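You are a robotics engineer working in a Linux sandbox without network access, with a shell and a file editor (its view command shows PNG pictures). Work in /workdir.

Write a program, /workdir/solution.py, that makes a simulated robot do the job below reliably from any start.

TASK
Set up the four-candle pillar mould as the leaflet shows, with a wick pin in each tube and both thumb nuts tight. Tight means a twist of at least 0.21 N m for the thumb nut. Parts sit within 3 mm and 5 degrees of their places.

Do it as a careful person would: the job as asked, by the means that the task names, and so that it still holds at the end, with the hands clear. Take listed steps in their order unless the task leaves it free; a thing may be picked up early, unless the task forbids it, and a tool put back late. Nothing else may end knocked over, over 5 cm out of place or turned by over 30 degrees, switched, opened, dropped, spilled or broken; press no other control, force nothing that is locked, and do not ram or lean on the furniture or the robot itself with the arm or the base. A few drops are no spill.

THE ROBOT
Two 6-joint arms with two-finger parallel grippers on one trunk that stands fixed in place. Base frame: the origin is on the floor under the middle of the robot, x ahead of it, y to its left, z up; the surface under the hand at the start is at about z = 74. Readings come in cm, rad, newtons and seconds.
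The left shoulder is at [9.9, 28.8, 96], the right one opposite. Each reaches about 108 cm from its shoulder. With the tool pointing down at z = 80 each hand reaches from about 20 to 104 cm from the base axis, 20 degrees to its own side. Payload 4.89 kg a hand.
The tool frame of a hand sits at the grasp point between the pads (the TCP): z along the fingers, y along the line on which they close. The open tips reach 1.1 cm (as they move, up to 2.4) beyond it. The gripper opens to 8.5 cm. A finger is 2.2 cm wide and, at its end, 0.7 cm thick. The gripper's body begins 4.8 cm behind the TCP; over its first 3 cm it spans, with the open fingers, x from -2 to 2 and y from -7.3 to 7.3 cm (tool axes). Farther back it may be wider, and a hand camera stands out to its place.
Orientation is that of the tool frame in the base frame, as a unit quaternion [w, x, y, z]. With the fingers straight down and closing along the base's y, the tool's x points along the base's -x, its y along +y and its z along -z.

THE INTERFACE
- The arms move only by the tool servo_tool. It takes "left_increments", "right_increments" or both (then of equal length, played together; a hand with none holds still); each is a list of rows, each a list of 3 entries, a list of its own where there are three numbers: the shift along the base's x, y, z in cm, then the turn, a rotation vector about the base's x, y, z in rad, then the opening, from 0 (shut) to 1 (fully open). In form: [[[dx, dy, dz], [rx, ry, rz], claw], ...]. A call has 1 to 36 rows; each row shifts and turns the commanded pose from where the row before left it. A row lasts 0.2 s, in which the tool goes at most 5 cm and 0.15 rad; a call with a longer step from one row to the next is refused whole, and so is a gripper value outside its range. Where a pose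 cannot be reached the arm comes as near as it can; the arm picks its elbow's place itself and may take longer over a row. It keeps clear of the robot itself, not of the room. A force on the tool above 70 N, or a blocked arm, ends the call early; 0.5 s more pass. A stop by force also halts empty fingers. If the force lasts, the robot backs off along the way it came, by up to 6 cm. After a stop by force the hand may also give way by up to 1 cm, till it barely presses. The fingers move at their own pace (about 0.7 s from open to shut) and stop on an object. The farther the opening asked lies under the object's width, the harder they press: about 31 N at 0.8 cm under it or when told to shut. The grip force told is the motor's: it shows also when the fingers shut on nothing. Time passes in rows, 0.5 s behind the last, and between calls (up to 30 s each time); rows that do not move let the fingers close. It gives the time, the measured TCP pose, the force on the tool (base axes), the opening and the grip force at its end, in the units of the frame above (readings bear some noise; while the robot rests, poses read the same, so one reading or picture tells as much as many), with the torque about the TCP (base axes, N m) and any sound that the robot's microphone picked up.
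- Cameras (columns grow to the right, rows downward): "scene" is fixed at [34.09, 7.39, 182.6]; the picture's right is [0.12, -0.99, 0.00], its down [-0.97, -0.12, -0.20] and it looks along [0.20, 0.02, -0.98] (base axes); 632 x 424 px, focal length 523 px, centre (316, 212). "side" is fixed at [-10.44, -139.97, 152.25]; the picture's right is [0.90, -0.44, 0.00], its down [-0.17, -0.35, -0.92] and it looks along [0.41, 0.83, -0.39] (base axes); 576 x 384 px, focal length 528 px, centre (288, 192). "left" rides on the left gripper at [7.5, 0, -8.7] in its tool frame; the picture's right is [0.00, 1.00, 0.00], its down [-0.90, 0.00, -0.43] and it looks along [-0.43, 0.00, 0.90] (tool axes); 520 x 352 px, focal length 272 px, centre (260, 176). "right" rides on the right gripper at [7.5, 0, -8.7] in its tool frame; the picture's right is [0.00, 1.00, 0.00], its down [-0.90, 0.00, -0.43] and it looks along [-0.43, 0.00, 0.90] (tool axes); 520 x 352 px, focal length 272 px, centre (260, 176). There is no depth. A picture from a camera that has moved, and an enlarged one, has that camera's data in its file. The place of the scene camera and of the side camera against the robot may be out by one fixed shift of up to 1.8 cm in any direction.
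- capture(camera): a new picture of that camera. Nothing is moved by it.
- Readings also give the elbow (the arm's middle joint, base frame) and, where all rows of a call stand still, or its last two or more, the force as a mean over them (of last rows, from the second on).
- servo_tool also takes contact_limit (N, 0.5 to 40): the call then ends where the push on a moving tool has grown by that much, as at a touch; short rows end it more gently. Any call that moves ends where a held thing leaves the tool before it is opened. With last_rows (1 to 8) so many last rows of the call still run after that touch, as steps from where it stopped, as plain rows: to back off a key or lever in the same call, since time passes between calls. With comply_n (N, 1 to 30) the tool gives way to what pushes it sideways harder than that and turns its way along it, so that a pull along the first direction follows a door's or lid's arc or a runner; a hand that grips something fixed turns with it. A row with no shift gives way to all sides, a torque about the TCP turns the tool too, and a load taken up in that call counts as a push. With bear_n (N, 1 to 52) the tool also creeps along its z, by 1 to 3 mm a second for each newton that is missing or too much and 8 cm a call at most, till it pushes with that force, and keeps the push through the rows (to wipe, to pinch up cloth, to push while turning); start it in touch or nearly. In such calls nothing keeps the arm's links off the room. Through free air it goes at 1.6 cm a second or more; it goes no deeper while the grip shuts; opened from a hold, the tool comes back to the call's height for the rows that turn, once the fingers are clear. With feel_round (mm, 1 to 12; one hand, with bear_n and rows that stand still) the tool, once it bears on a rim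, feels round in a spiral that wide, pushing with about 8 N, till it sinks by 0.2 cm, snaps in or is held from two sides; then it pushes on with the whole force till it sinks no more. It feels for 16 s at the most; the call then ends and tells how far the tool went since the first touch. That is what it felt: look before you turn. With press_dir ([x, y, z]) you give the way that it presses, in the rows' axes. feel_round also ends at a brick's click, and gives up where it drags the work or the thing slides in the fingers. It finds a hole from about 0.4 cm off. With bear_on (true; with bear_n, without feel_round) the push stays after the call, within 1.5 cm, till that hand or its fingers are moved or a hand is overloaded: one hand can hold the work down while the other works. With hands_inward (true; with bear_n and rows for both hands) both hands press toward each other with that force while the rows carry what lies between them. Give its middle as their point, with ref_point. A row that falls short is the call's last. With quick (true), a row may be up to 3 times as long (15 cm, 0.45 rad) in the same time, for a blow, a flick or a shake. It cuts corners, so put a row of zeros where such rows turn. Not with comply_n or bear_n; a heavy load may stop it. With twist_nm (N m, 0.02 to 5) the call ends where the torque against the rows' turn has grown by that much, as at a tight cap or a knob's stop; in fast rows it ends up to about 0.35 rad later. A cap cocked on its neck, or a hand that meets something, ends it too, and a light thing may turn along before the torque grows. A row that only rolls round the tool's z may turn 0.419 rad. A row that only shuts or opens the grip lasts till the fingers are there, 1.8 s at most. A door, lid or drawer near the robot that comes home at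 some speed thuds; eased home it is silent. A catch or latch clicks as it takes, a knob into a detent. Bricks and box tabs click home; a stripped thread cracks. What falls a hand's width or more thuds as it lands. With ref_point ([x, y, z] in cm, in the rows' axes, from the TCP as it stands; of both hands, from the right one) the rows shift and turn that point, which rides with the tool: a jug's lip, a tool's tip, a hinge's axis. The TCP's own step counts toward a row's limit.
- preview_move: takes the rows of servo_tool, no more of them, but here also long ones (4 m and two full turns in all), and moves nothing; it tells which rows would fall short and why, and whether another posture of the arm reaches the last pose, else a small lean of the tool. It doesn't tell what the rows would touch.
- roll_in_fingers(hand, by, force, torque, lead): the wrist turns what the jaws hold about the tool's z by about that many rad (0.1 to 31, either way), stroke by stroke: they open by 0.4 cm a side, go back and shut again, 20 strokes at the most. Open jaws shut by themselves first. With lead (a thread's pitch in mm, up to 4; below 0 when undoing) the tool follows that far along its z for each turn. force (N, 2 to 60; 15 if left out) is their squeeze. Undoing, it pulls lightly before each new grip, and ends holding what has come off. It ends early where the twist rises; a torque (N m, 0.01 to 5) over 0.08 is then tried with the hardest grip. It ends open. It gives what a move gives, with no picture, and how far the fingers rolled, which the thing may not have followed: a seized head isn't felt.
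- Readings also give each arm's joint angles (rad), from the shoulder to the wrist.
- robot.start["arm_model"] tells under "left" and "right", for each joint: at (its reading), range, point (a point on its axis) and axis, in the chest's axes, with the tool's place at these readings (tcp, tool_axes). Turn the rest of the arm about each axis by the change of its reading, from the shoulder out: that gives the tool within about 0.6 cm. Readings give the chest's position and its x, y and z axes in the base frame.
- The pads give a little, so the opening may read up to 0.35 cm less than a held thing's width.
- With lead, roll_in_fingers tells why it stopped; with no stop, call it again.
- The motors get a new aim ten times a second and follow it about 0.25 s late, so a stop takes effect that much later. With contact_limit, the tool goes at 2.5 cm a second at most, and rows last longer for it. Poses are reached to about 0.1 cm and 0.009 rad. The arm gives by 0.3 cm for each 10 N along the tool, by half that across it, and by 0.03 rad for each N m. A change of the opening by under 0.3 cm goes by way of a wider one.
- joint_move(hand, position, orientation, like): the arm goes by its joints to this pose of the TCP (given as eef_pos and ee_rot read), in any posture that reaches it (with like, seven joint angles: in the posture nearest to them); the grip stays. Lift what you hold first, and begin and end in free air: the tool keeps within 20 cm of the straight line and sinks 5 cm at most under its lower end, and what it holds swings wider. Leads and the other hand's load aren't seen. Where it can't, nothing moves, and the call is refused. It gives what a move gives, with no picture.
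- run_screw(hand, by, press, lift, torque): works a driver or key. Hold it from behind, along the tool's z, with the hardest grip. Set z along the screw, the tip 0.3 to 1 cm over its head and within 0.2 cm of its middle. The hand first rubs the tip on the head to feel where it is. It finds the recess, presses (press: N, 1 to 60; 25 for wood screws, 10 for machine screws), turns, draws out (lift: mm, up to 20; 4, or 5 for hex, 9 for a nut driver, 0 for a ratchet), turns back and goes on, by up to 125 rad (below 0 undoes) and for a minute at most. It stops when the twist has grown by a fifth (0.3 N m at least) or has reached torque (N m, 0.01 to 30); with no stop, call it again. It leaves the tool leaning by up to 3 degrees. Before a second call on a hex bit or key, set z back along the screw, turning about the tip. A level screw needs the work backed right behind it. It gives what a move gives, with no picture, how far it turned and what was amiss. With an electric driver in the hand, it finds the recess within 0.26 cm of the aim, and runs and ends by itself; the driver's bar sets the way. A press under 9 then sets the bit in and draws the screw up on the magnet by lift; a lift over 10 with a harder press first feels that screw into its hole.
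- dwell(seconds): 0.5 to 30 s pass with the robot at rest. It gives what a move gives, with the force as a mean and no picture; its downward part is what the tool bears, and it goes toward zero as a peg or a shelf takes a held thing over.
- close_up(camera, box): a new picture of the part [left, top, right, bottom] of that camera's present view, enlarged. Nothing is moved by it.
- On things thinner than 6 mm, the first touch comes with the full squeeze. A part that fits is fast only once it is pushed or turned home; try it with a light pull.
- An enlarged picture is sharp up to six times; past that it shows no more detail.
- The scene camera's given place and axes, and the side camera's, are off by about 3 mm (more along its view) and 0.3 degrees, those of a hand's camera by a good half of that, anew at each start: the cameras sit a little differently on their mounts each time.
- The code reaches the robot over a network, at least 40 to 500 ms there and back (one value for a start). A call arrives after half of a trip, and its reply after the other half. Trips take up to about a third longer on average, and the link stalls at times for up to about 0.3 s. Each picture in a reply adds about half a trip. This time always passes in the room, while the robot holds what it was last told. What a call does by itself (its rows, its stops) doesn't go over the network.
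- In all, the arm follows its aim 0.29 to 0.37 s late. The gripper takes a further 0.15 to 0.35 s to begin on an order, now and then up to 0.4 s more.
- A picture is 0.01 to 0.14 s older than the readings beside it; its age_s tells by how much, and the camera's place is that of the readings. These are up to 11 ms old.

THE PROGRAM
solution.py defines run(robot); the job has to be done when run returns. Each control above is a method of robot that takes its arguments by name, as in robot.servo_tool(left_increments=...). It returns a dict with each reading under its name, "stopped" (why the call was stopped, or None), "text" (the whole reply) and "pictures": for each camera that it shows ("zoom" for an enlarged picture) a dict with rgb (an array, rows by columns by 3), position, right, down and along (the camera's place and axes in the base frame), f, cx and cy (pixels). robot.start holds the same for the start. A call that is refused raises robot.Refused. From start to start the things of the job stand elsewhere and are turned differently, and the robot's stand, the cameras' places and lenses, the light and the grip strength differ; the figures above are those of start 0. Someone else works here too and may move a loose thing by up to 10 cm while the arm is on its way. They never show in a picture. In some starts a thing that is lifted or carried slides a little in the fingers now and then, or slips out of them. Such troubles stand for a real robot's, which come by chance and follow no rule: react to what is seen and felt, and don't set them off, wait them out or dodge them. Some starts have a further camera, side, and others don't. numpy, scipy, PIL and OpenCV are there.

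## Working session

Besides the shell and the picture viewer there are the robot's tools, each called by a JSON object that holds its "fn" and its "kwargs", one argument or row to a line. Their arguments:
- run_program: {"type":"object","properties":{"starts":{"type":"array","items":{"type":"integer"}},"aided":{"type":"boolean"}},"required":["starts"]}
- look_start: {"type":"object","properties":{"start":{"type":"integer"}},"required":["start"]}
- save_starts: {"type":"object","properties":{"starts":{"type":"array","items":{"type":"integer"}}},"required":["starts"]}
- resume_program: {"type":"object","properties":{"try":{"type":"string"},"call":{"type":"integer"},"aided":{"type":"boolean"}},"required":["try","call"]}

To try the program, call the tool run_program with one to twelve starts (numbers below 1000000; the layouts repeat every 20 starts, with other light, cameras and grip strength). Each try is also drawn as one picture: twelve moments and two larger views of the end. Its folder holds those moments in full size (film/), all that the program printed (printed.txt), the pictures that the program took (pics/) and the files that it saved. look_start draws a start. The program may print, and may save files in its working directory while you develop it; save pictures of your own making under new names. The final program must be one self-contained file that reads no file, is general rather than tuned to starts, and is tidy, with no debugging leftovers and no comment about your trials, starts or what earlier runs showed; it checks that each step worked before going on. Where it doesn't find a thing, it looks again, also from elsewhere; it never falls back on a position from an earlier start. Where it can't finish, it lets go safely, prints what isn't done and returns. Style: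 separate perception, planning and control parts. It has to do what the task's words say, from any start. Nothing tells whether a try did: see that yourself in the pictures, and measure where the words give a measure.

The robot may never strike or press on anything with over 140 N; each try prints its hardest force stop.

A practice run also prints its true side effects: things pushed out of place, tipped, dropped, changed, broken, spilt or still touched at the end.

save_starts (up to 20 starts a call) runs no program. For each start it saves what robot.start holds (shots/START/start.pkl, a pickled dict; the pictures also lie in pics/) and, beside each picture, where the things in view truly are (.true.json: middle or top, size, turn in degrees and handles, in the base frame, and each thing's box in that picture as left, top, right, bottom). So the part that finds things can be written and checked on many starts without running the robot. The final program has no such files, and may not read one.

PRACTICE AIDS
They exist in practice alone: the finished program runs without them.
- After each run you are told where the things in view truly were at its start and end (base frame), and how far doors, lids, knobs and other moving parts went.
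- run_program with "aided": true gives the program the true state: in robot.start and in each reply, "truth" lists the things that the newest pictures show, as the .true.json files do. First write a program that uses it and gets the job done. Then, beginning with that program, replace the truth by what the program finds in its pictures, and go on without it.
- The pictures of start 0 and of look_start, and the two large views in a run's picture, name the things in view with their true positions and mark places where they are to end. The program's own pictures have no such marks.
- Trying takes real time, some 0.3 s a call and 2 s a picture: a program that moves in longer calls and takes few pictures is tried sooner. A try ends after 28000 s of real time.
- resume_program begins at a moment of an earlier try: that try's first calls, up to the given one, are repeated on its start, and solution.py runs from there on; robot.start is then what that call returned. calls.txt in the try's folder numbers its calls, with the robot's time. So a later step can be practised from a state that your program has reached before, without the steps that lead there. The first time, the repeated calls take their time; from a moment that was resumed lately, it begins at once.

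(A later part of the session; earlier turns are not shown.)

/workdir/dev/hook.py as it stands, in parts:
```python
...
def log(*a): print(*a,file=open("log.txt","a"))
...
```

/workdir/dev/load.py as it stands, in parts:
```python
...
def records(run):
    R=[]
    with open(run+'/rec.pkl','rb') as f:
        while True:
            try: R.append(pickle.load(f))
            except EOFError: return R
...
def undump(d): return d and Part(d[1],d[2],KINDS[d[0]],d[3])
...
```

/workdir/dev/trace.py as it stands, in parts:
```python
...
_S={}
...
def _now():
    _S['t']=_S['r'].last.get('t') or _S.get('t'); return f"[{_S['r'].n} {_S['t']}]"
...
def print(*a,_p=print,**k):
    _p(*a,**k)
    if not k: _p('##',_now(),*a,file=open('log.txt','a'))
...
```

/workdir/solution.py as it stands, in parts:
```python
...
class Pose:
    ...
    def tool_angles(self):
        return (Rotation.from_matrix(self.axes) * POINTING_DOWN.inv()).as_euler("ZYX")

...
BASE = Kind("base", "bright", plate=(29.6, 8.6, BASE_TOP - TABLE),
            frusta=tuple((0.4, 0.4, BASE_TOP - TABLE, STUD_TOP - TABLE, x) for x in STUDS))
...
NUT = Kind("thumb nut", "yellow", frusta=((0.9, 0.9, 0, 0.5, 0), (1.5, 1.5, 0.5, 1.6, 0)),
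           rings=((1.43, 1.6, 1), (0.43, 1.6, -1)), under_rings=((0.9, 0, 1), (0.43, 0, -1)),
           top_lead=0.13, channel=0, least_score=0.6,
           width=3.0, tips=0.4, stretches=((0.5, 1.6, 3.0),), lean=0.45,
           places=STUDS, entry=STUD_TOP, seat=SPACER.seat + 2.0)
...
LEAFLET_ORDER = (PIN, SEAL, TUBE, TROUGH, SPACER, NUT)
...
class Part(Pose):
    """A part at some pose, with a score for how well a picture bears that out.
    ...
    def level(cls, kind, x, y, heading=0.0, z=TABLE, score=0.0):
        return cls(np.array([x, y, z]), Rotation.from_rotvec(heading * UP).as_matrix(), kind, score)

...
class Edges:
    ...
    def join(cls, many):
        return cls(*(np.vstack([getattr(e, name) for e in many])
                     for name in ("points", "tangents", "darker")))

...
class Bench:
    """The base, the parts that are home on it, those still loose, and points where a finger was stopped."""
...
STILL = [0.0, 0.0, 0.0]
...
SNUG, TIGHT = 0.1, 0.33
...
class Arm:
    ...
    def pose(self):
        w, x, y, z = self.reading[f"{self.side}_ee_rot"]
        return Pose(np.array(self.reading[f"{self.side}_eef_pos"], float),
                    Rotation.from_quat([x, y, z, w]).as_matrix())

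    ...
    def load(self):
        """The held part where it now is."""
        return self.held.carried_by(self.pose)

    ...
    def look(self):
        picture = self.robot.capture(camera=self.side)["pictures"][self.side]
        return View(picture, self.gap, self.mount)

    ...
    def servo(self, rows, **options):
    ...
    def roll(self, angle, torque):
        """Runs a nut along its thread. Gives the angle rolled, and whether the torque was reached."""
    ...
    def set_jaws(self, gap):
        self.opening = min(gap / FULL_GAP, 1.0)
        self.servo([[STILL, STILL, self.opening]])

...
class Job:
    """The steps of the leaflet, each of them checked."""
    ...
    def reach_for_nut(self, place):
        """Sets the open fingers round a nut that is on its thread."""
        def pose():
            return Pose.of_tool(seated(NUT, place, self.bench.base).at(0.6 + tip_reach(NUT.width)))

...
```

{"fn": "run_program", "kwargs": {
  "starts": [25,32,36,28]
}}

```text
start 25: the program ran to its end; ended at 1482 s after 494 calls; force stops 0; side effects: none; picture: runs/020_start25/film.png
truly, at the start (base frame, cm): wick pin middle [69.3, 37.1, 80.6], turned -88.0 degrees; mould seal middle [53.2, 9.9, 75.0], turned 23.0 degrees; mould tube middle [61.6, -7.4, 78.5], turned 59.0 degrees; wick pin middle [68.9, 27.8, 80.6], turned -62.0 degrees; mould seal middle [64.0, 9.8, 75.0], turned 166.0 degrees; mould tube middle [61.2, -0.2, 78.5], turned 147.0 degrees; wick pin middle [70.6, 32.6, 80.6], turned -102.0 degrees; mould seal middle [89.8, 31.8, 75.0], turned -71.0 degrees; mould tube middle [66.5, -20.3, 78.5], turned 115.0 degrees; wick pin middle [57.2, 18.1, 80.6], turned -98.0 degrees; mould seal middle [90.7, 22.3, 75.0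], turned -93.0 degrees; mould tube middle [71.9, -37.1, 78.5], turned -13.0 degrees; pouring trough middle [86.6, 3.2, 75.1], turned 93.0 degrees; spacer sleeve middle [60.7, -30.0, 75.0], turned 169.0 degrees; spacer sleeve middle [75.8, -21.9, 75.0], turned -166.0 degrees; thumb nut middle [63.7, -14.3, 74.8], turned -177.0 degrees
truly, at the end (base frame, cm): wick pin middle [72.6, 12.1, 81.3], turned -51.0 degrees; mould seal middle [72.6, 6.7, 76.6], turned -65.0 degrees; mould tube middle [72.7, 1.4, 81.0], turned -173.0 degrees; wick pin middle [72.7, 1.4, 81.3], turned -75.0 degrees; mould seal middle [72.7, -4.0, 76.6], turned -99.0 degrees; mould tube middle [72.7, -4.0, 81.0], turned -93.0 degrees; wick pin middle [72.7, 6.7, 81.3], turned -98.0 degrees; mould seal middle [72.6, 12.1, 76.6], turned -164.0 degrees; mould tube middle [72.6, 6.7, 81.0], turned 24.0 degrees; wick pin middle [72.7, -4.0, 81.3], turned -139.0 degrees; mould seal middle [72.7, 1.4, 76.6], turned -4.0 degrees; mould tube middle [72.6, 12.1, 81.0], turned -103.0 degrees; pouring trough middle [72.7, 4.1, 86.1], turned 90.0 degrees; spacer sleeve middle [72.7, 16.9, 86.9], turned 78.0 degrees; spacer sleeve middle [72.8, -8.7, 86.9], turned -54.0 degrees; thumb nut middle [72.8, -8.7, 88.7], turned -155.0 degrees
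Trying again: the tube slipped out of the fingers.
Trying again: the spacer sleeve slipped out of the fingers.
Trying again: the arm was stopped on its way.

start 32: the program ran to its end; ended at 1057 s after 449 calls; force stops 0; side effects: none; picture: runs/020_start32/film.png
truly, at the start (base frame, cm): wick pin middle [65.7, 29.4, 80.6], turned -93.0 degrees; mould seal middle [60.5, 41.9, 75.0], turned -23.0 degrees; mould tube middle [61.9, -18.6, 78.5], turned -7.0 degrees; wick pin middle [73.2, 12.0, 80.6], turned -98.0 degrees; mould seal middle [56.7, 2.8, 75.0], turned -164.0 degrees; mould tube middle [64.2, -34.7, 78.5], turned -62.0 degrees; wick pin middle [55.3, 10.9, 80.6], turned -92.0 degrees; mould seal middle [57.2, 18.2, 75.0], turned -108.0 degrees; mould tube middle [80.3, -26.1, 78.5], turned -103.0 degrees; wick pin middle [69.7, 18.8, 80.6], turned -75.0 degrees; mould seal middle [81.4, 38.0, 75.0], turned -120.0 degrees; mould tube middle [88.1, -36.3, 78.5], turned 80.0 degrees; pouring trough middle [89.2, -4.7, 75.1], turned -94.0 degrees; spacer sleeve middle [63.8, -8.1, 75.0], turned 151.0 degrees; spacer sleeve middle [65.3, -1.3, 75.0], turned -29.0 degrees; thumb nut middle [56.7, -36.4, 74.8], turned 47.0 degrees
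truly, at the end (base frame, cm): wick pin middle [73.0, 2.0, 81.3], turned -57.0 degrees; mould seal middle [73.0, 2.0, 76.6], turned -101.0 degrees; mould tube middle [73.0, -8.7, 81.0], turned 83.0 degrees; wick pin middle [73.0, -3.3, 81.3], turned -51.0 degrees; mould seal middle [73.0, -8.8, 76.6], turned -75.0 degrees; mould tube middle [73.0, -3.4, 81.0], turned -153.0 degrees; wick pin middle [73.0, -14.1, 81.3], turned -130.0 degrees; mould seal middle [72.9, -14.1, 76.6], turned -13.0 degrees; mould tube middle [72.9, -14.1, 81.0], turned -12.0 degrees; wick pin middle [73.0, -8.7, 81.3], turned -83.0 degrees; mould seal middle [73.0, -3.4, 76.6], turned 143.0 degrees; mould tube middle [73.0, 2.0, 81.0], turned -11.0 degrees; pouring trough middle [73.0, -6.0, 86.1], turned -90.0 degrees; spacer sleeve middle [72.9, -18.8, 86.9], turned -122.0 degrees; spacer sleeve middle [65.3, -1.3, 75.0], turned -29.0 degrees; thumb nut middle [56.7, -36.4, 74.8], turned 47.0 degrees
Trying again: the fingers missed the seal.
Trying again: the fingers met something on their way to the spacer sleeve.
Trying again: the fingers met something on their way to the spacer sleeve.
Trying again: the fingers met something on their way to the spacer sleeve.
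Trying again: the fingers met something on their way to the spacer sleeve.
Trying again: the fingers met something on their way to the spacer sleeve.
Trying again: the fingers met something on their way to the spacer sleeve.
Trying again: the fingers met something on their way to the spacer sleeve.
Trying again: the fingers met something on their way to the spacer sleeve.
Trying again: the fingers met something on their way to the spacer sleeve.
Trying again: the fingers met something on their way to the spacer sleeve.
Trying again: the fingers met something on their way to the spacer sleeve.
Trying again: the fingers met something on their way to the spacer sleeve.
Trying again: the fingers met something on their way to the spacer sleeve.
Trying again: the fingers met something on their way to the spacer sleeve.
Trying again: the fingers met something on their way to the spacer sleeve.
Stopping: too many steps went wrong. Not done: 1 x spacer sleeve, 2 x thumb nut, tightening the thumb nuts.

start 36: the program ran to its end; ended at 2099 s after 590 calls; force stops 0; side effects: none; picture: runs/020_start36/film.png
truly, at the start (base frame, cm): wick pin middle [54.5, 29.2, 80.6], turned -60.0 degrees; mould seal middle [52.0, 15.8, 75.0], turned 87.0 degrees; mould tube middle [56.6, -48.2, 78.5], turned -12.0 degrees; wick pin middle [62.4, 25.3, 80.6], turned -63.0 degrees; mould seal middle [85.0, 30.0, 75.0], turned 168.0 degrees; mould tube middle [92.5, -27.0, 78.5], turned -132.0 degrees; wick pin middle [58.5, 18.8, 80.6], turned -79.0 degrees; mould seal middle [59.1, 37.8, 75.0], turned 45.0 degrees; mould tube middle [58.3, 3.2, 78.5], turned -136.0 degrees; wick pin middle [67.0, 19.0, 80.6], turned -126.0 degrees; mould seal middle [73.6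, 18.0, 75.0], turned -20.0 degrees; mould tube middle [70.7, -48.9, 78.5], turned 83.0 degrees; pouring trough middle [82.9, 5.9, 75.1], turned 95.0 degrees; spacer sleeve middle [90.6, -6.3, 75.0], turned 21.0 degrees; spacer sleeve middle [75.2, -33.9, 75.0], turned 94.0 degrees; thumb nut middle [50.0, -40.0, 74.8], turned 179.0 degrees
truly, at the end (base frame, cm): wick pin middle [67.9, 2.1, 81.3], turned -27.0 degrees; mould seal middle [67.9, -8.7, 76.6], turned 174.0 degrees; mould tube middle [68.0, -3.3, 81.0], turned -102.0 degrees; wick pin middle [68.0, -3.3, 81.3], turned -52.0 degrees; mould seal middle [68.0, -3.3, 76.6], turned -61.0 degrees; mould tube middle [67.9, 2.1, 81.0], turned 104.0 degrees; wick pin middle [67.9, -14.1, 81.3], turned 169.0 degrees; mould seal middle [67.9, 2.1, 76.6], turned -105.0 degrees; mould tube middle [67.9, -14.1, 81.0], turned -46.0 degrees; wick pin middle [67.9, -8.7, 81.3], turned -128.0 degrees; mould seal middle [67.9, -14.1, 76.6], turned 71.0 degrees; mould tube middle [67.9, -8.7, 81.0], turned -145.0 degrees; pouring trough middle [67.9, -6.0, 86.1], turned 90.0 degrees; spacer sleeve middle [67.9, 6.8, 86.9], turned -72.0 degrees; spacer sleeve middle [67.8, -18.8, 86.9], turned -161.0 degrees; thumb nut middle [67.9, 6.8, 88.7], turned -120.0 degrees
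Trying again: the wick pin slipped out of the fingers.
Trying again: the seal slipped out of the fingers.
Trying again: the seal slipped out of the fingers.
Trying again: the tube slipped out of the fingers.
Trying again: the tube slipped out of the fingers.
Trying again: the tube slipped out of the fingers.

start 28: the program ran to its end; ended at 1842 s after 443 calls; force stops 0; side effects: none; picture: runs/020_start28/film.png
truly, at the start (base frame, cm): wick pin middle [60.3, 22.9, 80.6], turned -127.0 degrees; mould seal middle [75.1, 14.3, 75.0], turned -84.0 degrees; mould tube middle [80.8, -54.1, 78.5], turned -41.0 degrees; wick pin middle [68.4, 1.9, 80.6], turned -83.0 degrees; mould seal middle [56.6, -14.0, 75.0], turned 14.0 degrees; mould tube middle [55.5, -34.6, 78.5], turned 66.0 degrees; wick pin middle [64.7, 9.0, 80.6], turned -97.0 degrees; mould seal middle [87.4, -3.6, 75.0], turned 141.0 degrees; mould tube middle [71.7, -40.9, 78.5], turned -146.0 degrees; wick pin middle [56.1, -4.2, 80.6], turned -110.0 degrees; mould seal middle [75.0, 23.6, 75.0], turned -71.0 degrees; mould tube middle [84.9, -47.4, 78.5], turned -171.0 degrees; pouring trough middle [86.7, -22.7, 75.1], turned 69.0 degrees; spacer sleeve middle [64.3, -49.0, 75.0], turned 48.0 degrees; spacer sleeve middle [79.0, -60.6, 75.0], turned -23.0 degrees; thumb nut middle [64.5, -22.1, 74.8], turned -26.0 degrees
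truly, at the end (base frame, cm): wick pin middle [72.9, -7.9, 81.3], turned -80.0 degrees; mould seal middle [72.9, -18.6, 76.6], turned 8.0 degrees; mould tube middle [72.9, -7.9, 81.0], turned -132.0 degrees; wick pin middle [72.9, -18.6, 81.3], turned -94.0 degrees; mould seal middle [72.8, -24.0, 76.6], turned 104.0 degrees; mould tube middle [72.8, -18.6, 81.0], turned 156.0 degrees; wick pin middle [72.9, -13.2, 81.3], turned -90.0 degrees; mould seal middle [72.9, -13.3, 76.6], turned 53.0 degrees; mould tube middle [72.8, -24.0, 81.0], turned -57.0 degrees; wick pin middle [72.9, -24.0, 81.3], turned -148.0 degrees; mould seal middle [72.9, -7.9, 76.6], turned -162.0 degrees; mould tube middle [72.9, -13.3, 81.0], turned 99.0 degrees; pouring trough middle [72.9, -16.0, 86.1], turned 90.0 degrees; spacer sleeve middle [72.8, -28.7, 86.9], turned 138.0 degrees; spacer sleeve middle [73.0, -3.2, 86.9], turned -113.0 degrees; thumb nut middle [73.0, -3.2, 88.7], turned 10.0 degrees
```

```bash
cd /workdir/runs; grep -n "" 020_start32/log.txt | sed -n '14,34p;62,110p' | cut -c1-220; tail -1 020_start*/log.txt
```

```text
14:[71 141.6] TAKE wick pin right [69.7 18.7 80.6] 1.00  ang [0 0] room 2.00 gap 2.1 
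15:     got gap 0.27 N 37.0 held [0.03 0.00 12.87] [0.00 0.00 -1.00]
16:     level 5
17:     base [84 141.6] True [-0.01 -0.07] 0.0020 1.00
18:     touch [87 187.1] tcp [72.87 -8.85 87.53] goal z 87.26 foot [-2.68 -0.04 74.67] F [1.0, 1.5, -0.3] (0.15, 3)
19:     IN [87 187.1] -2.7 foot [-2.68 -0.04 74.67]
20:     inspect True [72.9 -8.8 81.3] 
21:[94 187.1] TAKE wick pin left [65.6 29.4 80.6] 0.94  ang [0 0] room 2.00 gap 2.1 
22:     got gap 0.3 N 38.0 held [-0.04 0.00 12.75] [0.00 0.00 -1.00]
23:     level 3
24:     base [103 187.1] True [0.05 0.03] 0.0011 1.00
25:     base [107 187.1] True [-0.06 0.04] 0.0002 0.97
26:     touch [112 238.9] tcp [72.95 2.14 87.43] goal z 87.13 foot [8.06 -0.09 74.70] F [0.1, -0.1, -0.5] (0.15, 3)
27:     IN [112 238.9] 8.1 foot [8.06 -0.09 74.70]
28:     inspect True [72.9 2.1 81.3] 
29:[118 238.9] TAKE seal left [56.7 2.7 75.0] 0.68  ang [0 0] room 2.00 gap 5.2 
30:     got gap 3.31 N 42.6 held [-0.03 0.00 3.43] [0.00 -0.00 -1.00]
31:     level 5
32:     IN [134 289.3] -2.7 foot [-2.73 0.07 80.41]
33:     inspect True [72.9 -8.7 76.6] 
34:[141 289.3] TAKE seal right [57.2 18.1 75.0] 0.64  ang [0 0] room 2.00 gap 5.2 
62:[242 539.1] TAKE tube right [61.8 -18.8 78.5] 0.92  ang [0 0] room 2.00 gap 5.8 
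63:     got gap 3.93 N 42.3 held [0.15 0.00 8.97] [-0.00 -0.00 -1.00]
64:     level 5
65:     base [253 539.1] True [0.08 0.01] 0.0008 1.00
66:     touch [255 582.2] tcp [72.98 -8.73 86.05] goal z 85.87 foot [-2.79 -0.01 77.08] F [0.3, -0.5, -1.1] (0.15, 3)
67:     IN [256 585.5] -2.7 foot [-2.76 -0.04 76.50]
68:     base [260 585.5] True [-0.10 0.01] 0.0011 0.91
69:     inspect True [72.9 -8.8 80.9] 
70:[262 585.5] TAKE tube right [64.0 -34.8 78.5] 0.83  ang [0 0] room 2.00 gap 5.8 
71:     got gap 3.96 N 42.3 held [0.06 -0.00 8.80] [-0.01 0.00 -1.00]
72:     level 5
73:     hold [271 585.5] mid [-0.19 -0.02 4.50] axis [0.010 0.000] 0.40 
74:     touch [277 631.3] tcp [72.91 -3.48 86.32] goal z 85.70 foot [2.60 0.01 77.52] F [1.1, 0.5, 0.4] (0.15, 3)
75:     IN [278 635.3] 2.7 foot [2.65 -0.03 76.51]
76:     inspect True [72.9 -3.4 80.9] 
77:[284 635.3] TAKE tube right [88.0 -36.4 78.5] 0.92  ang [0 0] room 2.00 gap 5.8 
78:     got gap 3.93 N 42.4 held [0.00 0.00 8.83] [0.00 -0.00 -1.00]
79:     level 5
80:     base [292 635.3] True [0.06 0.03] 0.0001 0.93
81:     base [295 635.3] True [-0.07 0.01] -0.0002 1.00
82:     touch [296 678.9] tcp [72.91 1.98 86.33] goal z 85.73 foot [8.09 -0.00 77.50] F [-0.2, -0.1, -0.8] (0.15, 3)
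83:     touch [297 682.2] tcp [72.95 2.02 85.62] goal z 84.93 foot [8.11 -0.04 76.79] F [0.0, -0.5, 0.4] (0.12, 12)
84:     IN [297 682.2] 8.1 foot [8.11 -0.04 76.79]
85:     inspect True [72.9 2.0 80.9] 
86:[303 682.2] TAKE pouring trough right [89.1 -4.8 75.1] 0.62  ang [86 0] room 2.00 gap 7.2 
87:     got gap 5.4 N 43.0 held [0.04 -0.00 2.62] [-0.00 0.00 -1.00]
88:     level 9
89:     touch [318 724.4] tcp [72.97 -5.93 91.42] goal z 90.97 foot [0.10 -0.04 88.80] F [-0.1, -0.7, -2.7] (0.15, 3)
90:   [319 t=734.0] servo_tool stopped in row 2 (right hand): it sank and bears again, or is held fro ['the right tool went since the first touch: [-0.05, -0.11, -0.22]']
91:     feel_round [319 734.0] foot [-0.03 -0.03 85.04] F [0.7, 0.9, -1.7]
92:     IN [319 734.0] 0.0 foot [-0.03 -0.03 85.04]
93:     inspect True [72.9 -6.1 86.1] 
94:[325 734.0] TAKE spacer sleeve right [63.7 -8.2 75.0] 0.53  ang [0 0] room 0.94 gap 3.7 
95:     got gap 1.87 N 43.2 held [0.02 -0.00 3.08] [0.01 0.00 -1.00]
96:     level 7
97:     base [333 734.0] True [-0.01 -0.07] -0.0003 1.00
98:     touch [341 781.7] tcp [72.94 -18.95 89.07] goal z 88.70 foot [-12.85 -0.02 85.99] F [0.3, 1.9, 0.5] (0.15, 3)
99:     IN [341 781.7] -12.8 foot [-12.85 -0.02 85.99]
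100:     inspect True [72.9 -18.9 86.9] 
101:[347 781.7] TAKE spacer sleeve right [65.2 -1.4 75.0] 0.46  ang [45 0] room -0.07 gap 3.7 
102:     touch [349 801.1] tcp [65.22 -1.29 82.03] goal z 77.09 foot None F [-0.9, 0.8, 0.8] ()
103:## [349 801.1] Trying again: the fingers met something on their way to the spacer sleeve.
104:     base [352 801.1] True [0.02 0.05] 0.0005 1.00
105:[354 801.1] TAKE spacer sleeve right [65.2 -1.5 75.0] 0.59  ang [-45 0] room -0.20 gap 3.7 
106:     touch [356 817.8] tcp [65.22 -1.42 81.56] goal z 77.09 foot None F [-0.2, -0.4, 0.2] ()
107:## [356 817.8] Trying again: the fingers met something on their way to the spacer sleeve.
108:[361 817.8] TAKE spacer sleeve right [65.2 -1.4 75.0] 0.58  ang [-45 0] room -0.36 gap 3.7 
109:     touch [363 835.5] tcp [65.17 -1.48 81.58] goal z 77.09 foot None F [-2.1, 0.2, -1.2] ()
110:## [363 835.5] Trying again: the fingers met something on their way to the spacer sleeve.tail: option used in invalid context -- 1
```

View /workdir/runs/020_start32/film.png

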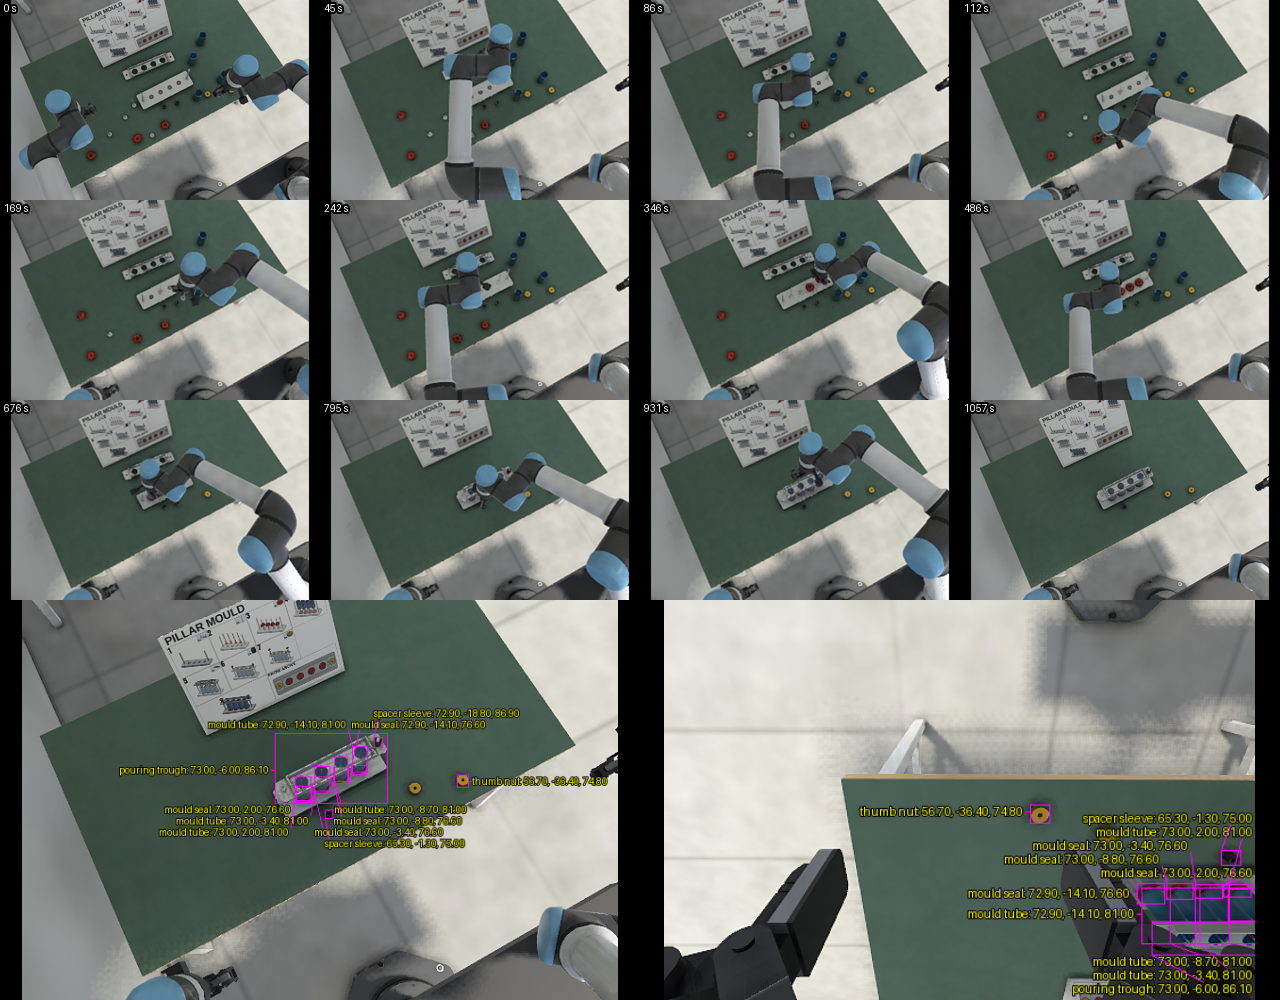

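```bash
cd /workdir/runs; grep -n -B4 -A6 "missed the seal" 020_start32/log.txt | cut -c1-220; echo; grep -n -B8 -A8 "stopped on its way" 020_start25/log.txt | cut -c1-300; for s in 25 28 36; do echo == $s; grep "ROLL\|strokes\|END\|heard" 020_start$s/log.txt | cut -c1-170; done
```

```text
41-     level 9
42-     IN [181 406.8] 2.7 foot [2.68 0.09 80.44]
43-     inspect True [72.9 -3.4 76.6] 
44-[187 406.8] TAKE seal left [60.4 41.9 75.0] 0.85  ang [0 0] room 2.00 gap 5.2 
45:## [193 435.2] Trying again: the fingers missed the seal.
46-   round [196 435.2] seal [60.5 42.0 74.0] {}
47-[200 435.2] TAKE seal left [60.1 35.6 75.0] 0.74  ang [0 0] room 2.00 gap 5.2 
48-     got gap 3.25 N 43.0 held [-0.02 -0.00 3.38] [-0.00 0.00 -1.00]
49-     level 3
50-     base [210 435.2] True [0.03 0.04] -0.0010 1.00
51-     IN [216 489.0] 8.1 foot [8.10 -0.03 80.41]

96-     release ang [-0 0] slant 0 low 73.98
97-     SETDOWN [334 761.5] [67.7 -22.0 75.0] 
98-[337 761.5] TAKE spacer sleeve left [67.6 -22.0 75.0] 0.60  ang [0 0] room 2.00 gap 3.7 
99-     got gap 1.83 N 33.0 held [-0.08 -0.00 3.02] [0.00 0.00 -1.00]
100-     level 11
101-   [344 t=796.4] servo_tool None ['heard: thud']
102-## [344 796.4] Trying again: the spacer sleeve slipped out of the fingers.
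103-   [345 t=797.1] servo_tool stopped in row 1 (left hand): the held thing left the tool; the comman []
104:## [345 797.1] Trying again: the arm was stopped on its way.
105-[350 797.1] TAKE spacer sleeve left [62.8 22.0 75.0] 0.64  ang [0 0] room 2.00 gap 3.7 
106-     got gap 1.86 N 32.9 held [-0.05 0.00 2.94] [0.00 -0.00 -1.00]
107-     level 7
108-     base [359 797.1] True [-0.04 0.03] 0.0008 1.00
109-     touch [367 844.4] tcp [72.73 -8.80 89.10] goal z 88.56 foot [-12.81 -0.01 86.16] F [0.9, 1.2, -1.0] (0.15, 3)
110-     IN [367 844.4] -12.8 foot [-12.81 -0.01 86.16]
111-     base [371 844.4] True [0.04 -0.04] -0.0023 1.00
112-     inspect True [72.7 -8.8 86.9] 
== 25
   [344 t=796.4] servo_tool None ['heard: thud']
   [430 t=1063.0] roll_in_fingers None ['fingers rolled: 17.104', 'strokes: 6']
   [431 t=1104.1] roll_in_fingers None ['fingers rolled: 7.889', 'strokes: 4']
     ROLL [431 1104.1] (25, 0.1) (np.float64(24.993), False) [72.73 -8.70 91.17]
   [450 t=1213.7] roll_in_fingers None ['fingers rolled: 16.057', 'strokes: 6']
   [451 t=1254.9] roll_in_fingers None ['fingers rolled: 8.936', 'strokes: 4']
     ROLL [451 1254.9] (25, 0.1) (np.float64(24.993), False) [72.68 16.97 90.87]
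   [463 t=1329.1] roll_in_fingers the twist at the wrist rose to the torque asked for ['fingers rolled: 10.699', 'strokes: 6', 'stopped: the twist at the wrist rose to th
     ROLL [463 1329.1] (30, 0.1) (np.float64(10.699), True) [72.66 16.91 90.67]
   [464 t=1340.8] roll_in_fingers None ['fingers rolled: -2.496', 'strokes: 2']
     ROLL [464 1340.8] (-2.5, 0.33) (np.float64(2.496), False) [72.57 17.01 90.71]
   [471 t=1403.9] roll_in_fingers the twist at the wrist rose to the torque asked for ['fingers rolled: 10.245', 'strokes: 6', 'stopped: the twist at the wrist rose to th
     ROLL [471 1403.9] (30, 0.33) (np.float64(10.245), True) [72.74 -8.73 90.76]
   [478 t=1442.3] roll_in_fingers the twist at the wrist rose to the torque asked for ['fingers rolled: 2.81', 'strokes: 4', 'stopped: the twist at the wrist rose to the 
     ROLL [478 1442.3] (30, 0.33) (np.float64(2.81), True) [72.63 16.90 90.79]
   [486 t=1467.6] roll_in_fingers the twist at the wrist rose to the torque asked for ['fingers rolled: 0.349', 'strokes: 2', 'stopped: the twist at the wrist rose to the
     ROLL [486 1467.6] (30, 0.33) (np.float64(0.349), True) [72.72 -8.71 90.85]
END [494 1481.6] real 3162
== 28
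   [364 t=1079.3] roll_in_fingers None ['fingers rolled: 16.581', 'strokes: 6']
   [365 t=1121.9] roll_in_fingers None ['fingers rolled: 8.412', 'strokes: 4']
     ROLL [365 1121.9] (25, 0.1) (np.float64(24.993000000000002), False) [72.99 -28.80 90.97]
   [384 t=1239.8] roll_in_fingers None ['fingers rolled: 16.232', 'strokes: 6']
   [385 t=1282.4] roll_in_fingers None ['fingers rolled: 8.762', 'strokes: 4']
     ROLL [385 1282.4] (25, 0.1) (np.float64(24.994), False) [72.98 -3.13 90.88]
   [391 t=1346.4] roll_in_fingers the twist at the wrist rose to the torque asked for ['fingers rolled: 10.681', 'strokes: 6', 'stopped: the twist at the wrist rose to th
     ROLL [391 1346.4] (30, 0.1) (np.float64(10.681), True) [72.98 -3.15 90.60]
   [392 t=1358.8] roll_in_fingers None ['fingers rolled: -2.496', 'strokes: 2']
     ROLL [392 1358.8] (-2.5, 0.33) (np.float64(2.496), False) [72.98 -3.14 90.65]
   [398 t=1425.4] roll_in_fingers the twist at the wrist rose to the torque asked for ['fingers rolled: 10.14', 'strokes: 6', 'stopped: the twist at the wrist rose to the
     ROLL [398 1425.4] (30, 0.33) (np.float64(10.14), True) [72.94 -28.75 90.58]
   [405 t=1468.1] roll_in_fingers the twist at the wrist rose to the torque asked for ['fingers rolled: 2.531', 'strokes: 4', 'stopped: the twist at the wrist rose to the
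     ROLL [405 1468.1] (30, 0.33) (np.float64(2.531), True) [72.94 -3.16 90.92]
   [413 t=1528.6] roll_in_fingers the twist at the wrist rose to the torque asked for ['fingers rolled: 7.208', 'strokes: 5', 'stopped: the twist at the wrist rose to the
     ROLL [413 1528.6] (30, 0.33) (np.float64(7.208), True) [73.02 -28.82 90.84]
   [420 t=1609.1] roll_in_fingers the twist at the wrist rose to the torque asked for ['fingers rolled: 7.959', 'strokes: 8', 'stopped: the twist at the wrist rose to the
     ROLL [420 1609.1] (30, 0.33) (np.float64(7.959), True) [72.95 -3.10 90.74]
   [426 t=1693.5] roll_in_fingers None ['fingers rolled: 15.202', 'strokes: 8']
   [427 t=1762.0] roll_in_fingers None ['fingers rolled: 12.566', 'strokes: 7']
   [428 t=1795.9] roll_in_fingers the twist at the wrist rose to the torque asked for ['fingers rolled: 2.094', 'strokes: 4', 'stopped: the twist at the wrist rose to the
     ROLL [428 1795.9] (30, 0.33) (np.float64(29.862000000000002), True) [72.85 -28.74 90.85]
   [435 t=1823.3] roll_in_fingers the twist at the wrist rose to the torque asked for ['fingers rolled: 0.122', 'strokes: 2', 'stopped: the twist at the wrist rose to the
     ROLL [435 1823.3] (30, 0.33) (np.float64(0.122), True) [72.94 -3.16 90.87]
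END [443 1842.0] real 4144
== 36
   [54 t=129.2] servo_tool None ['heard: thud']
   [261 t=662.8] servo_tool stopped in row 14 (left hand): the held thing left the tool; the comma ['heard: thud']
   [381 t=957.7] servo_tool stopped in row 13 (right hand): the held thing left the tool; the comm ['heard: thud']
   [493 t=1294.4] roll_in_fingers None ['fingers rolled: 16.581', 'strokes: 6']
   [494 t=1333.8] roll_in_fingers None ['fingers rolled: 8.412', 'strokes: 4']
     ROLL [494 1333.8] (25, 0.1) (np.float64(24.993000000000002), False) [67.89 -18.79 90.95]
   [515 t=1450.9] roll_in_fingers None ['fingers rolled: 16.232', 'strokes: 6']
   [516 t=1491.8] roll_in_fingers None ['fingers rolled: 8.762', 'strokes: 4']
     ROLL [516 1491.8] (25, 0.1) (np.float64(24.994), False) [67.93 6.78 90.92]
   [522 t=1554.5] roll_in_fingers the twist at the wrist rose to the torque asked for ['fingers rolled: 10.908', 'strokes: 6', 'stopped: the twist at the wrist rose to th
     ROLL [522 1554.5] (30, 0.1) (np.float64(10.908), True) [67.99 6.74 90.54]
   [523 t=1565.8] roll_in_fingers None ['fingers rolled: -2.496', 'strokes: 2']
     ROLL [523 1565.8] (-2.5, 0.33) (np.float64(2.496), False) [67.89 6.87 90.58]
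   [530 t=1641.0] roll_in_fingers the twist at the wrist rose to the torque asked for ['fingers rolled: 12.584', 'strokes: 7', 'stopped: the twist at the wrist rose to th
     ROLL [530 1641.0] (30, 0.33) (np.float64(12.584), True) [67.95 -18.79 90.49]
   [537 t=1681.7] roll_in_fingers the twist at the wrist rose to the torque asked for ['fingers rolled: 3.142', 'strokes: 4', 'stopped: the twist at the wrist rose to the
     ROLL [537 1681.7] (30, 0.33) (np.float64(3.142), True) [67.95 6.75 90.82]
   [543 t=1719.8] roll_in_fingers the twist at the wrist rose to the torque asked for ['fingers rolled: 3.142', 'strokes: 4', 'stopped: the twist at the wrist rose to the
     ROLL [543 1719.8] (30, 0.33) (np.float64(3.142), True) [67.84 -18.80 90.60]
   [551 t=1763.5] roll_in_fingers the twist at the wrist rose to the torque asked for ['fingers rolled: 3.159', 'strokes: 4', 'stopped: the twist at the wrist rose to the
     ROLL [551 1763.5] (30, 0.33) (np.float64(3.159), True) [67.91 6.80 90.91]
   [557 t=1813.6] roll_in_fingers the twist at the wrist rose to the torque asked for ['fingers rolled: 6.336', 'strokes: 5', 'stopped: the twist at the wrist rose to the
     ROLL [557 1813.6] (30, 0.33) (np.float64(6.336), True) [67.97 -18.81 90.90]
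   [563 t=1852.5] roll_in_fingers the twist at the wrist rose to the torque asked for ['fingers rolled: 3.368', 'strokes: 4', 'stopped: the twist at the wrist rose to the
     ROLL [563 1852.5] (30, 0.33) (np.float64(3.368), True) [67.95 6.80 90.86]
   [571 t=1926.5] roll_in_fingers None ['fingers rolled: 15.01', 'strokes: 6']
   [572 t=2001.7] roll_in_fingers None ['fingers rolled: 9.617', 'strokes: 8']
   [573 t=2039.1] roll_in_fingers the twist at the wrist rose to the torque asked for ['fingers rolled: 4.765', 'strokes: 5', 'stopped: the twist at the wrist rose to the
     ROLL [573 2039.1] (30, 0.33) (np.float64(29.392000000000003), True) [67.91 -18.81 90.34]
   [582 t=2082.7] roll_in_fingers the twist at the wrist rose to the torque asked for ['fingers rolled: 3.368', 'strokes: 4', 'stopped: the twist at the wrist rose to the
     ROLL [582 2082.7] (30, 0.33) (np.float64(3.368), True) [67.95 6.76 90.83]
END [590 2099.0] real 4571
```

```bash
cd /workdir/dev; sed -n '380,392p' ../runs/020_start28/calls.txt | cut -c1-160; python3 - <<'E'
from load import *
R=records('../runs/020_start28')
V=[r for r in R if r['tag']=='view' and r['n']<392]
print(V[-1]['base'],{r['h']:r['mount'] for r in V})
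b=undump(V[-1]['base']); st=pickle.load(open('../shots/8/start.pkl','rb'))
open('exp2_head.py','w').write(f'''
def _setup(robot):
    robot.start.setdefault("arm_model",{{h:{{"point":[[6.0,y,0.0]]}} for h,y in(("left",42.),("right",-42.))}})
    robot.start.setdefault("chest position",[0,0,96.])
    j=Job(robot); j.bench=Bench(Part.level(BASE,{b.position[0]},{b.position[1]},{b.heading})); j.focus=j.bench.base.position
    j.bench.home={{(k,p) for k in LEAFLET_ORDER for p in k.places}}
    for h,m in { {r['h']:list(map(float,r['mount'])) for r in V} }.items(): j.arms[h].mount=np.array(m)
    return j
''')
for r in R:
    if r['tag']=='call' and r['n'] in(413,426): print(r['reply']['text'][:900])
E
cat > exp2.py <<'E'
def nuts(j):
    j.arm.look(); log('   truth',[(x['centre'],x['yaw'],x.get('tilt')) for x in _S['truth'] if 'nut' in x['name'] or 'trough' in x['name']])
def curve(j,step,most,limit):
    a=j.arm; a.set_jaws(0); a.set_jaws(0); y0=a.pose.tool_angles[0]; out=[]
    for i in range(most):
        a.servo([[STILL,(a.pose.axis*step).tolist(),0]]+[[STILL,STILL,0]]*2)
        t=a.reading[a.side+'_wrist_torque'][2]; out.append('%.2f:%.2f'%(y0-a.pose.tool_angles[0],t))
        if abs(t)>limit: break
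    log('   curve',_now(),'gap',a.gap,'N',a.reading[a.side+'_grasp_force'],' '.join(out),a.reading[a.side+'_ft_force'])
    a.set_jaws(NUT.width+1.6); nuts(j)
def _run(robot):
    j=_setup(robot); a=j.arm
    j.reach_for_nut(12.8); nuts(j); a.roll(30,SNUG); nuts(j); curve(j,0.05,10,0.15)
    a.roll(-2.5,TIGHT); nuts(j)
    j.reach_for_nut(-12.8); nuts(j); a.roll(30,SNUG); nuts(j); curve(j,0.05,25,0.26)
    j.reach_for_nut(12.8); nuts(j); curve(j,0.1,28,0.26)
    j.reach_for_nut(-12.8); nuts(j); curve(j,0.05,20,0.26)
    j.reach_for_nut(12.8); nuts(j); curve(j,0.05,25,2)
E
cat src/[a-e]_*.py hook.py trace.py exp2_head.py exp2.py > ../solution.py
```

```text
380 1162.2 s capture
381 1165.7 s servo_tool
382 1171.7 s servo_tool
383 1173.3 s servo_tool
384 1239.8 s roll_in_fingers
385 1282.4 s roll_in_fingers
386 1284.5 s servo_tool
387 1288.8 s servo_tool
388 1289.3 s capture
389 1291.4 s servo_tool
390 1294.8 s servo_tool
391 1346.4 s roll_in_fingers
392 1358.8 s roll_in_fingers
('base', array([ 72.989, -15.875,  74.   ]), array([[-0.001, -1.   ,  0.   ],
       [ 1.   , -0.001,  0.   ],
       [ 0.   ,  0.   ,  1.   ]]), 0.9772727272727273) {'right': array([0.073, 0.048, 0.225, 0.002, 0.001, 0.001]), 'left': array([ 0.036,  0.063,  0.006, -0.001,  0.   ,  0.002])}
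t: 1528.6
left_eef_pos: [40.04, 28.09, 112.17]
left_ee_rot: [-0.002, -0.001, 1.0, 0.0]
left_ft_force: [-0.3, 0.6, 0.8]
left_mean force: [-0.01, 0.11, -0.28]
left_wrist_torque: [0.02, -0.01, 0.0]
left_finger_gap: 8.53
left_grasp_force: 0.1
left_joint angles: [0.014, -0.356, 0.0, 1.913, 1.552, 1.571, 0.017]
left_elbow: [-9.09, 41.69, 135.89]
right_eef_pos: [73.02, -28.82, 90.84]
right_ee_rot: [-0.001, 0.478, 0.878, -0.002]
right_ft_force: [0.3, 0.1, 0.8]
right_mean force: [-0.27, -0.01, -0.06]
right_wrist_torque: [0.0, 0.0, -0.02]
right_finger_gap: 4.5
right_grasp_force: 0.1
right_joint angles: [-0.003, 0.543, 0.0, 1.487, 2.026, 1.573, 0.993]
right_elbow: [28.21, -41.42, 132.37]
chest position: [0.0, 0.02, 96.01]
chest axes: [[1.0, 0.0, 0.0], [0.0, 1.0, 0.0], [0.0, 0.0, 1.0]]
fingers rolled: 7.208
strokes: 5
stopped: the twist at the wrist rose to the torque asked for
t: 1693.5
left_eef_pos: [40.04, 28.09, 112.17]
left_ee_rot: [-0.002, -0.001, 1.0, 0.0]
left_ft_force: [-0.5, 0.1, 0.2]
left_mean force: [0.06, 0.27, -0.16]
left_wrist_torque: [0.02, -0.03, 0.0]
left_finger_gap: 8.53
left_grasp_force: 0.0
left_joint angles: [0.014, -0.356, 0.0, 1.913, 1.552, 1.571, 0.017]
left_elbow: [-8.97, 41.34, 135.9]
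right_eef_pos: [72.91, -28.79, 90.88]
right_ee_rot: [-0.001, 0.965, 0.262, -0.004]
right_ft_force: [-0.5, 1.3, -0.2]
right_mean force: [0.06, 0.05, -0.05]
right_wrist_torque: [0.0, -0.05, -0.02]
right_finger_gap: 4.46
right_grasp_force: 0.0
right_joint angles: [-0.002, 0.541, 0.0, 1.484, 2.016, 1.573, 2.608]
right_elbow: [27.77, -41.52, 132.39]
chest position: [0.0, 0.02, 96.01]
chest axes: [[1.0, 0.0, 0.0], [0.0, 1.0, 0.0], [0.0, 0.0, 1.0]]
fingers rolled: 15.202
strokes: 8
```

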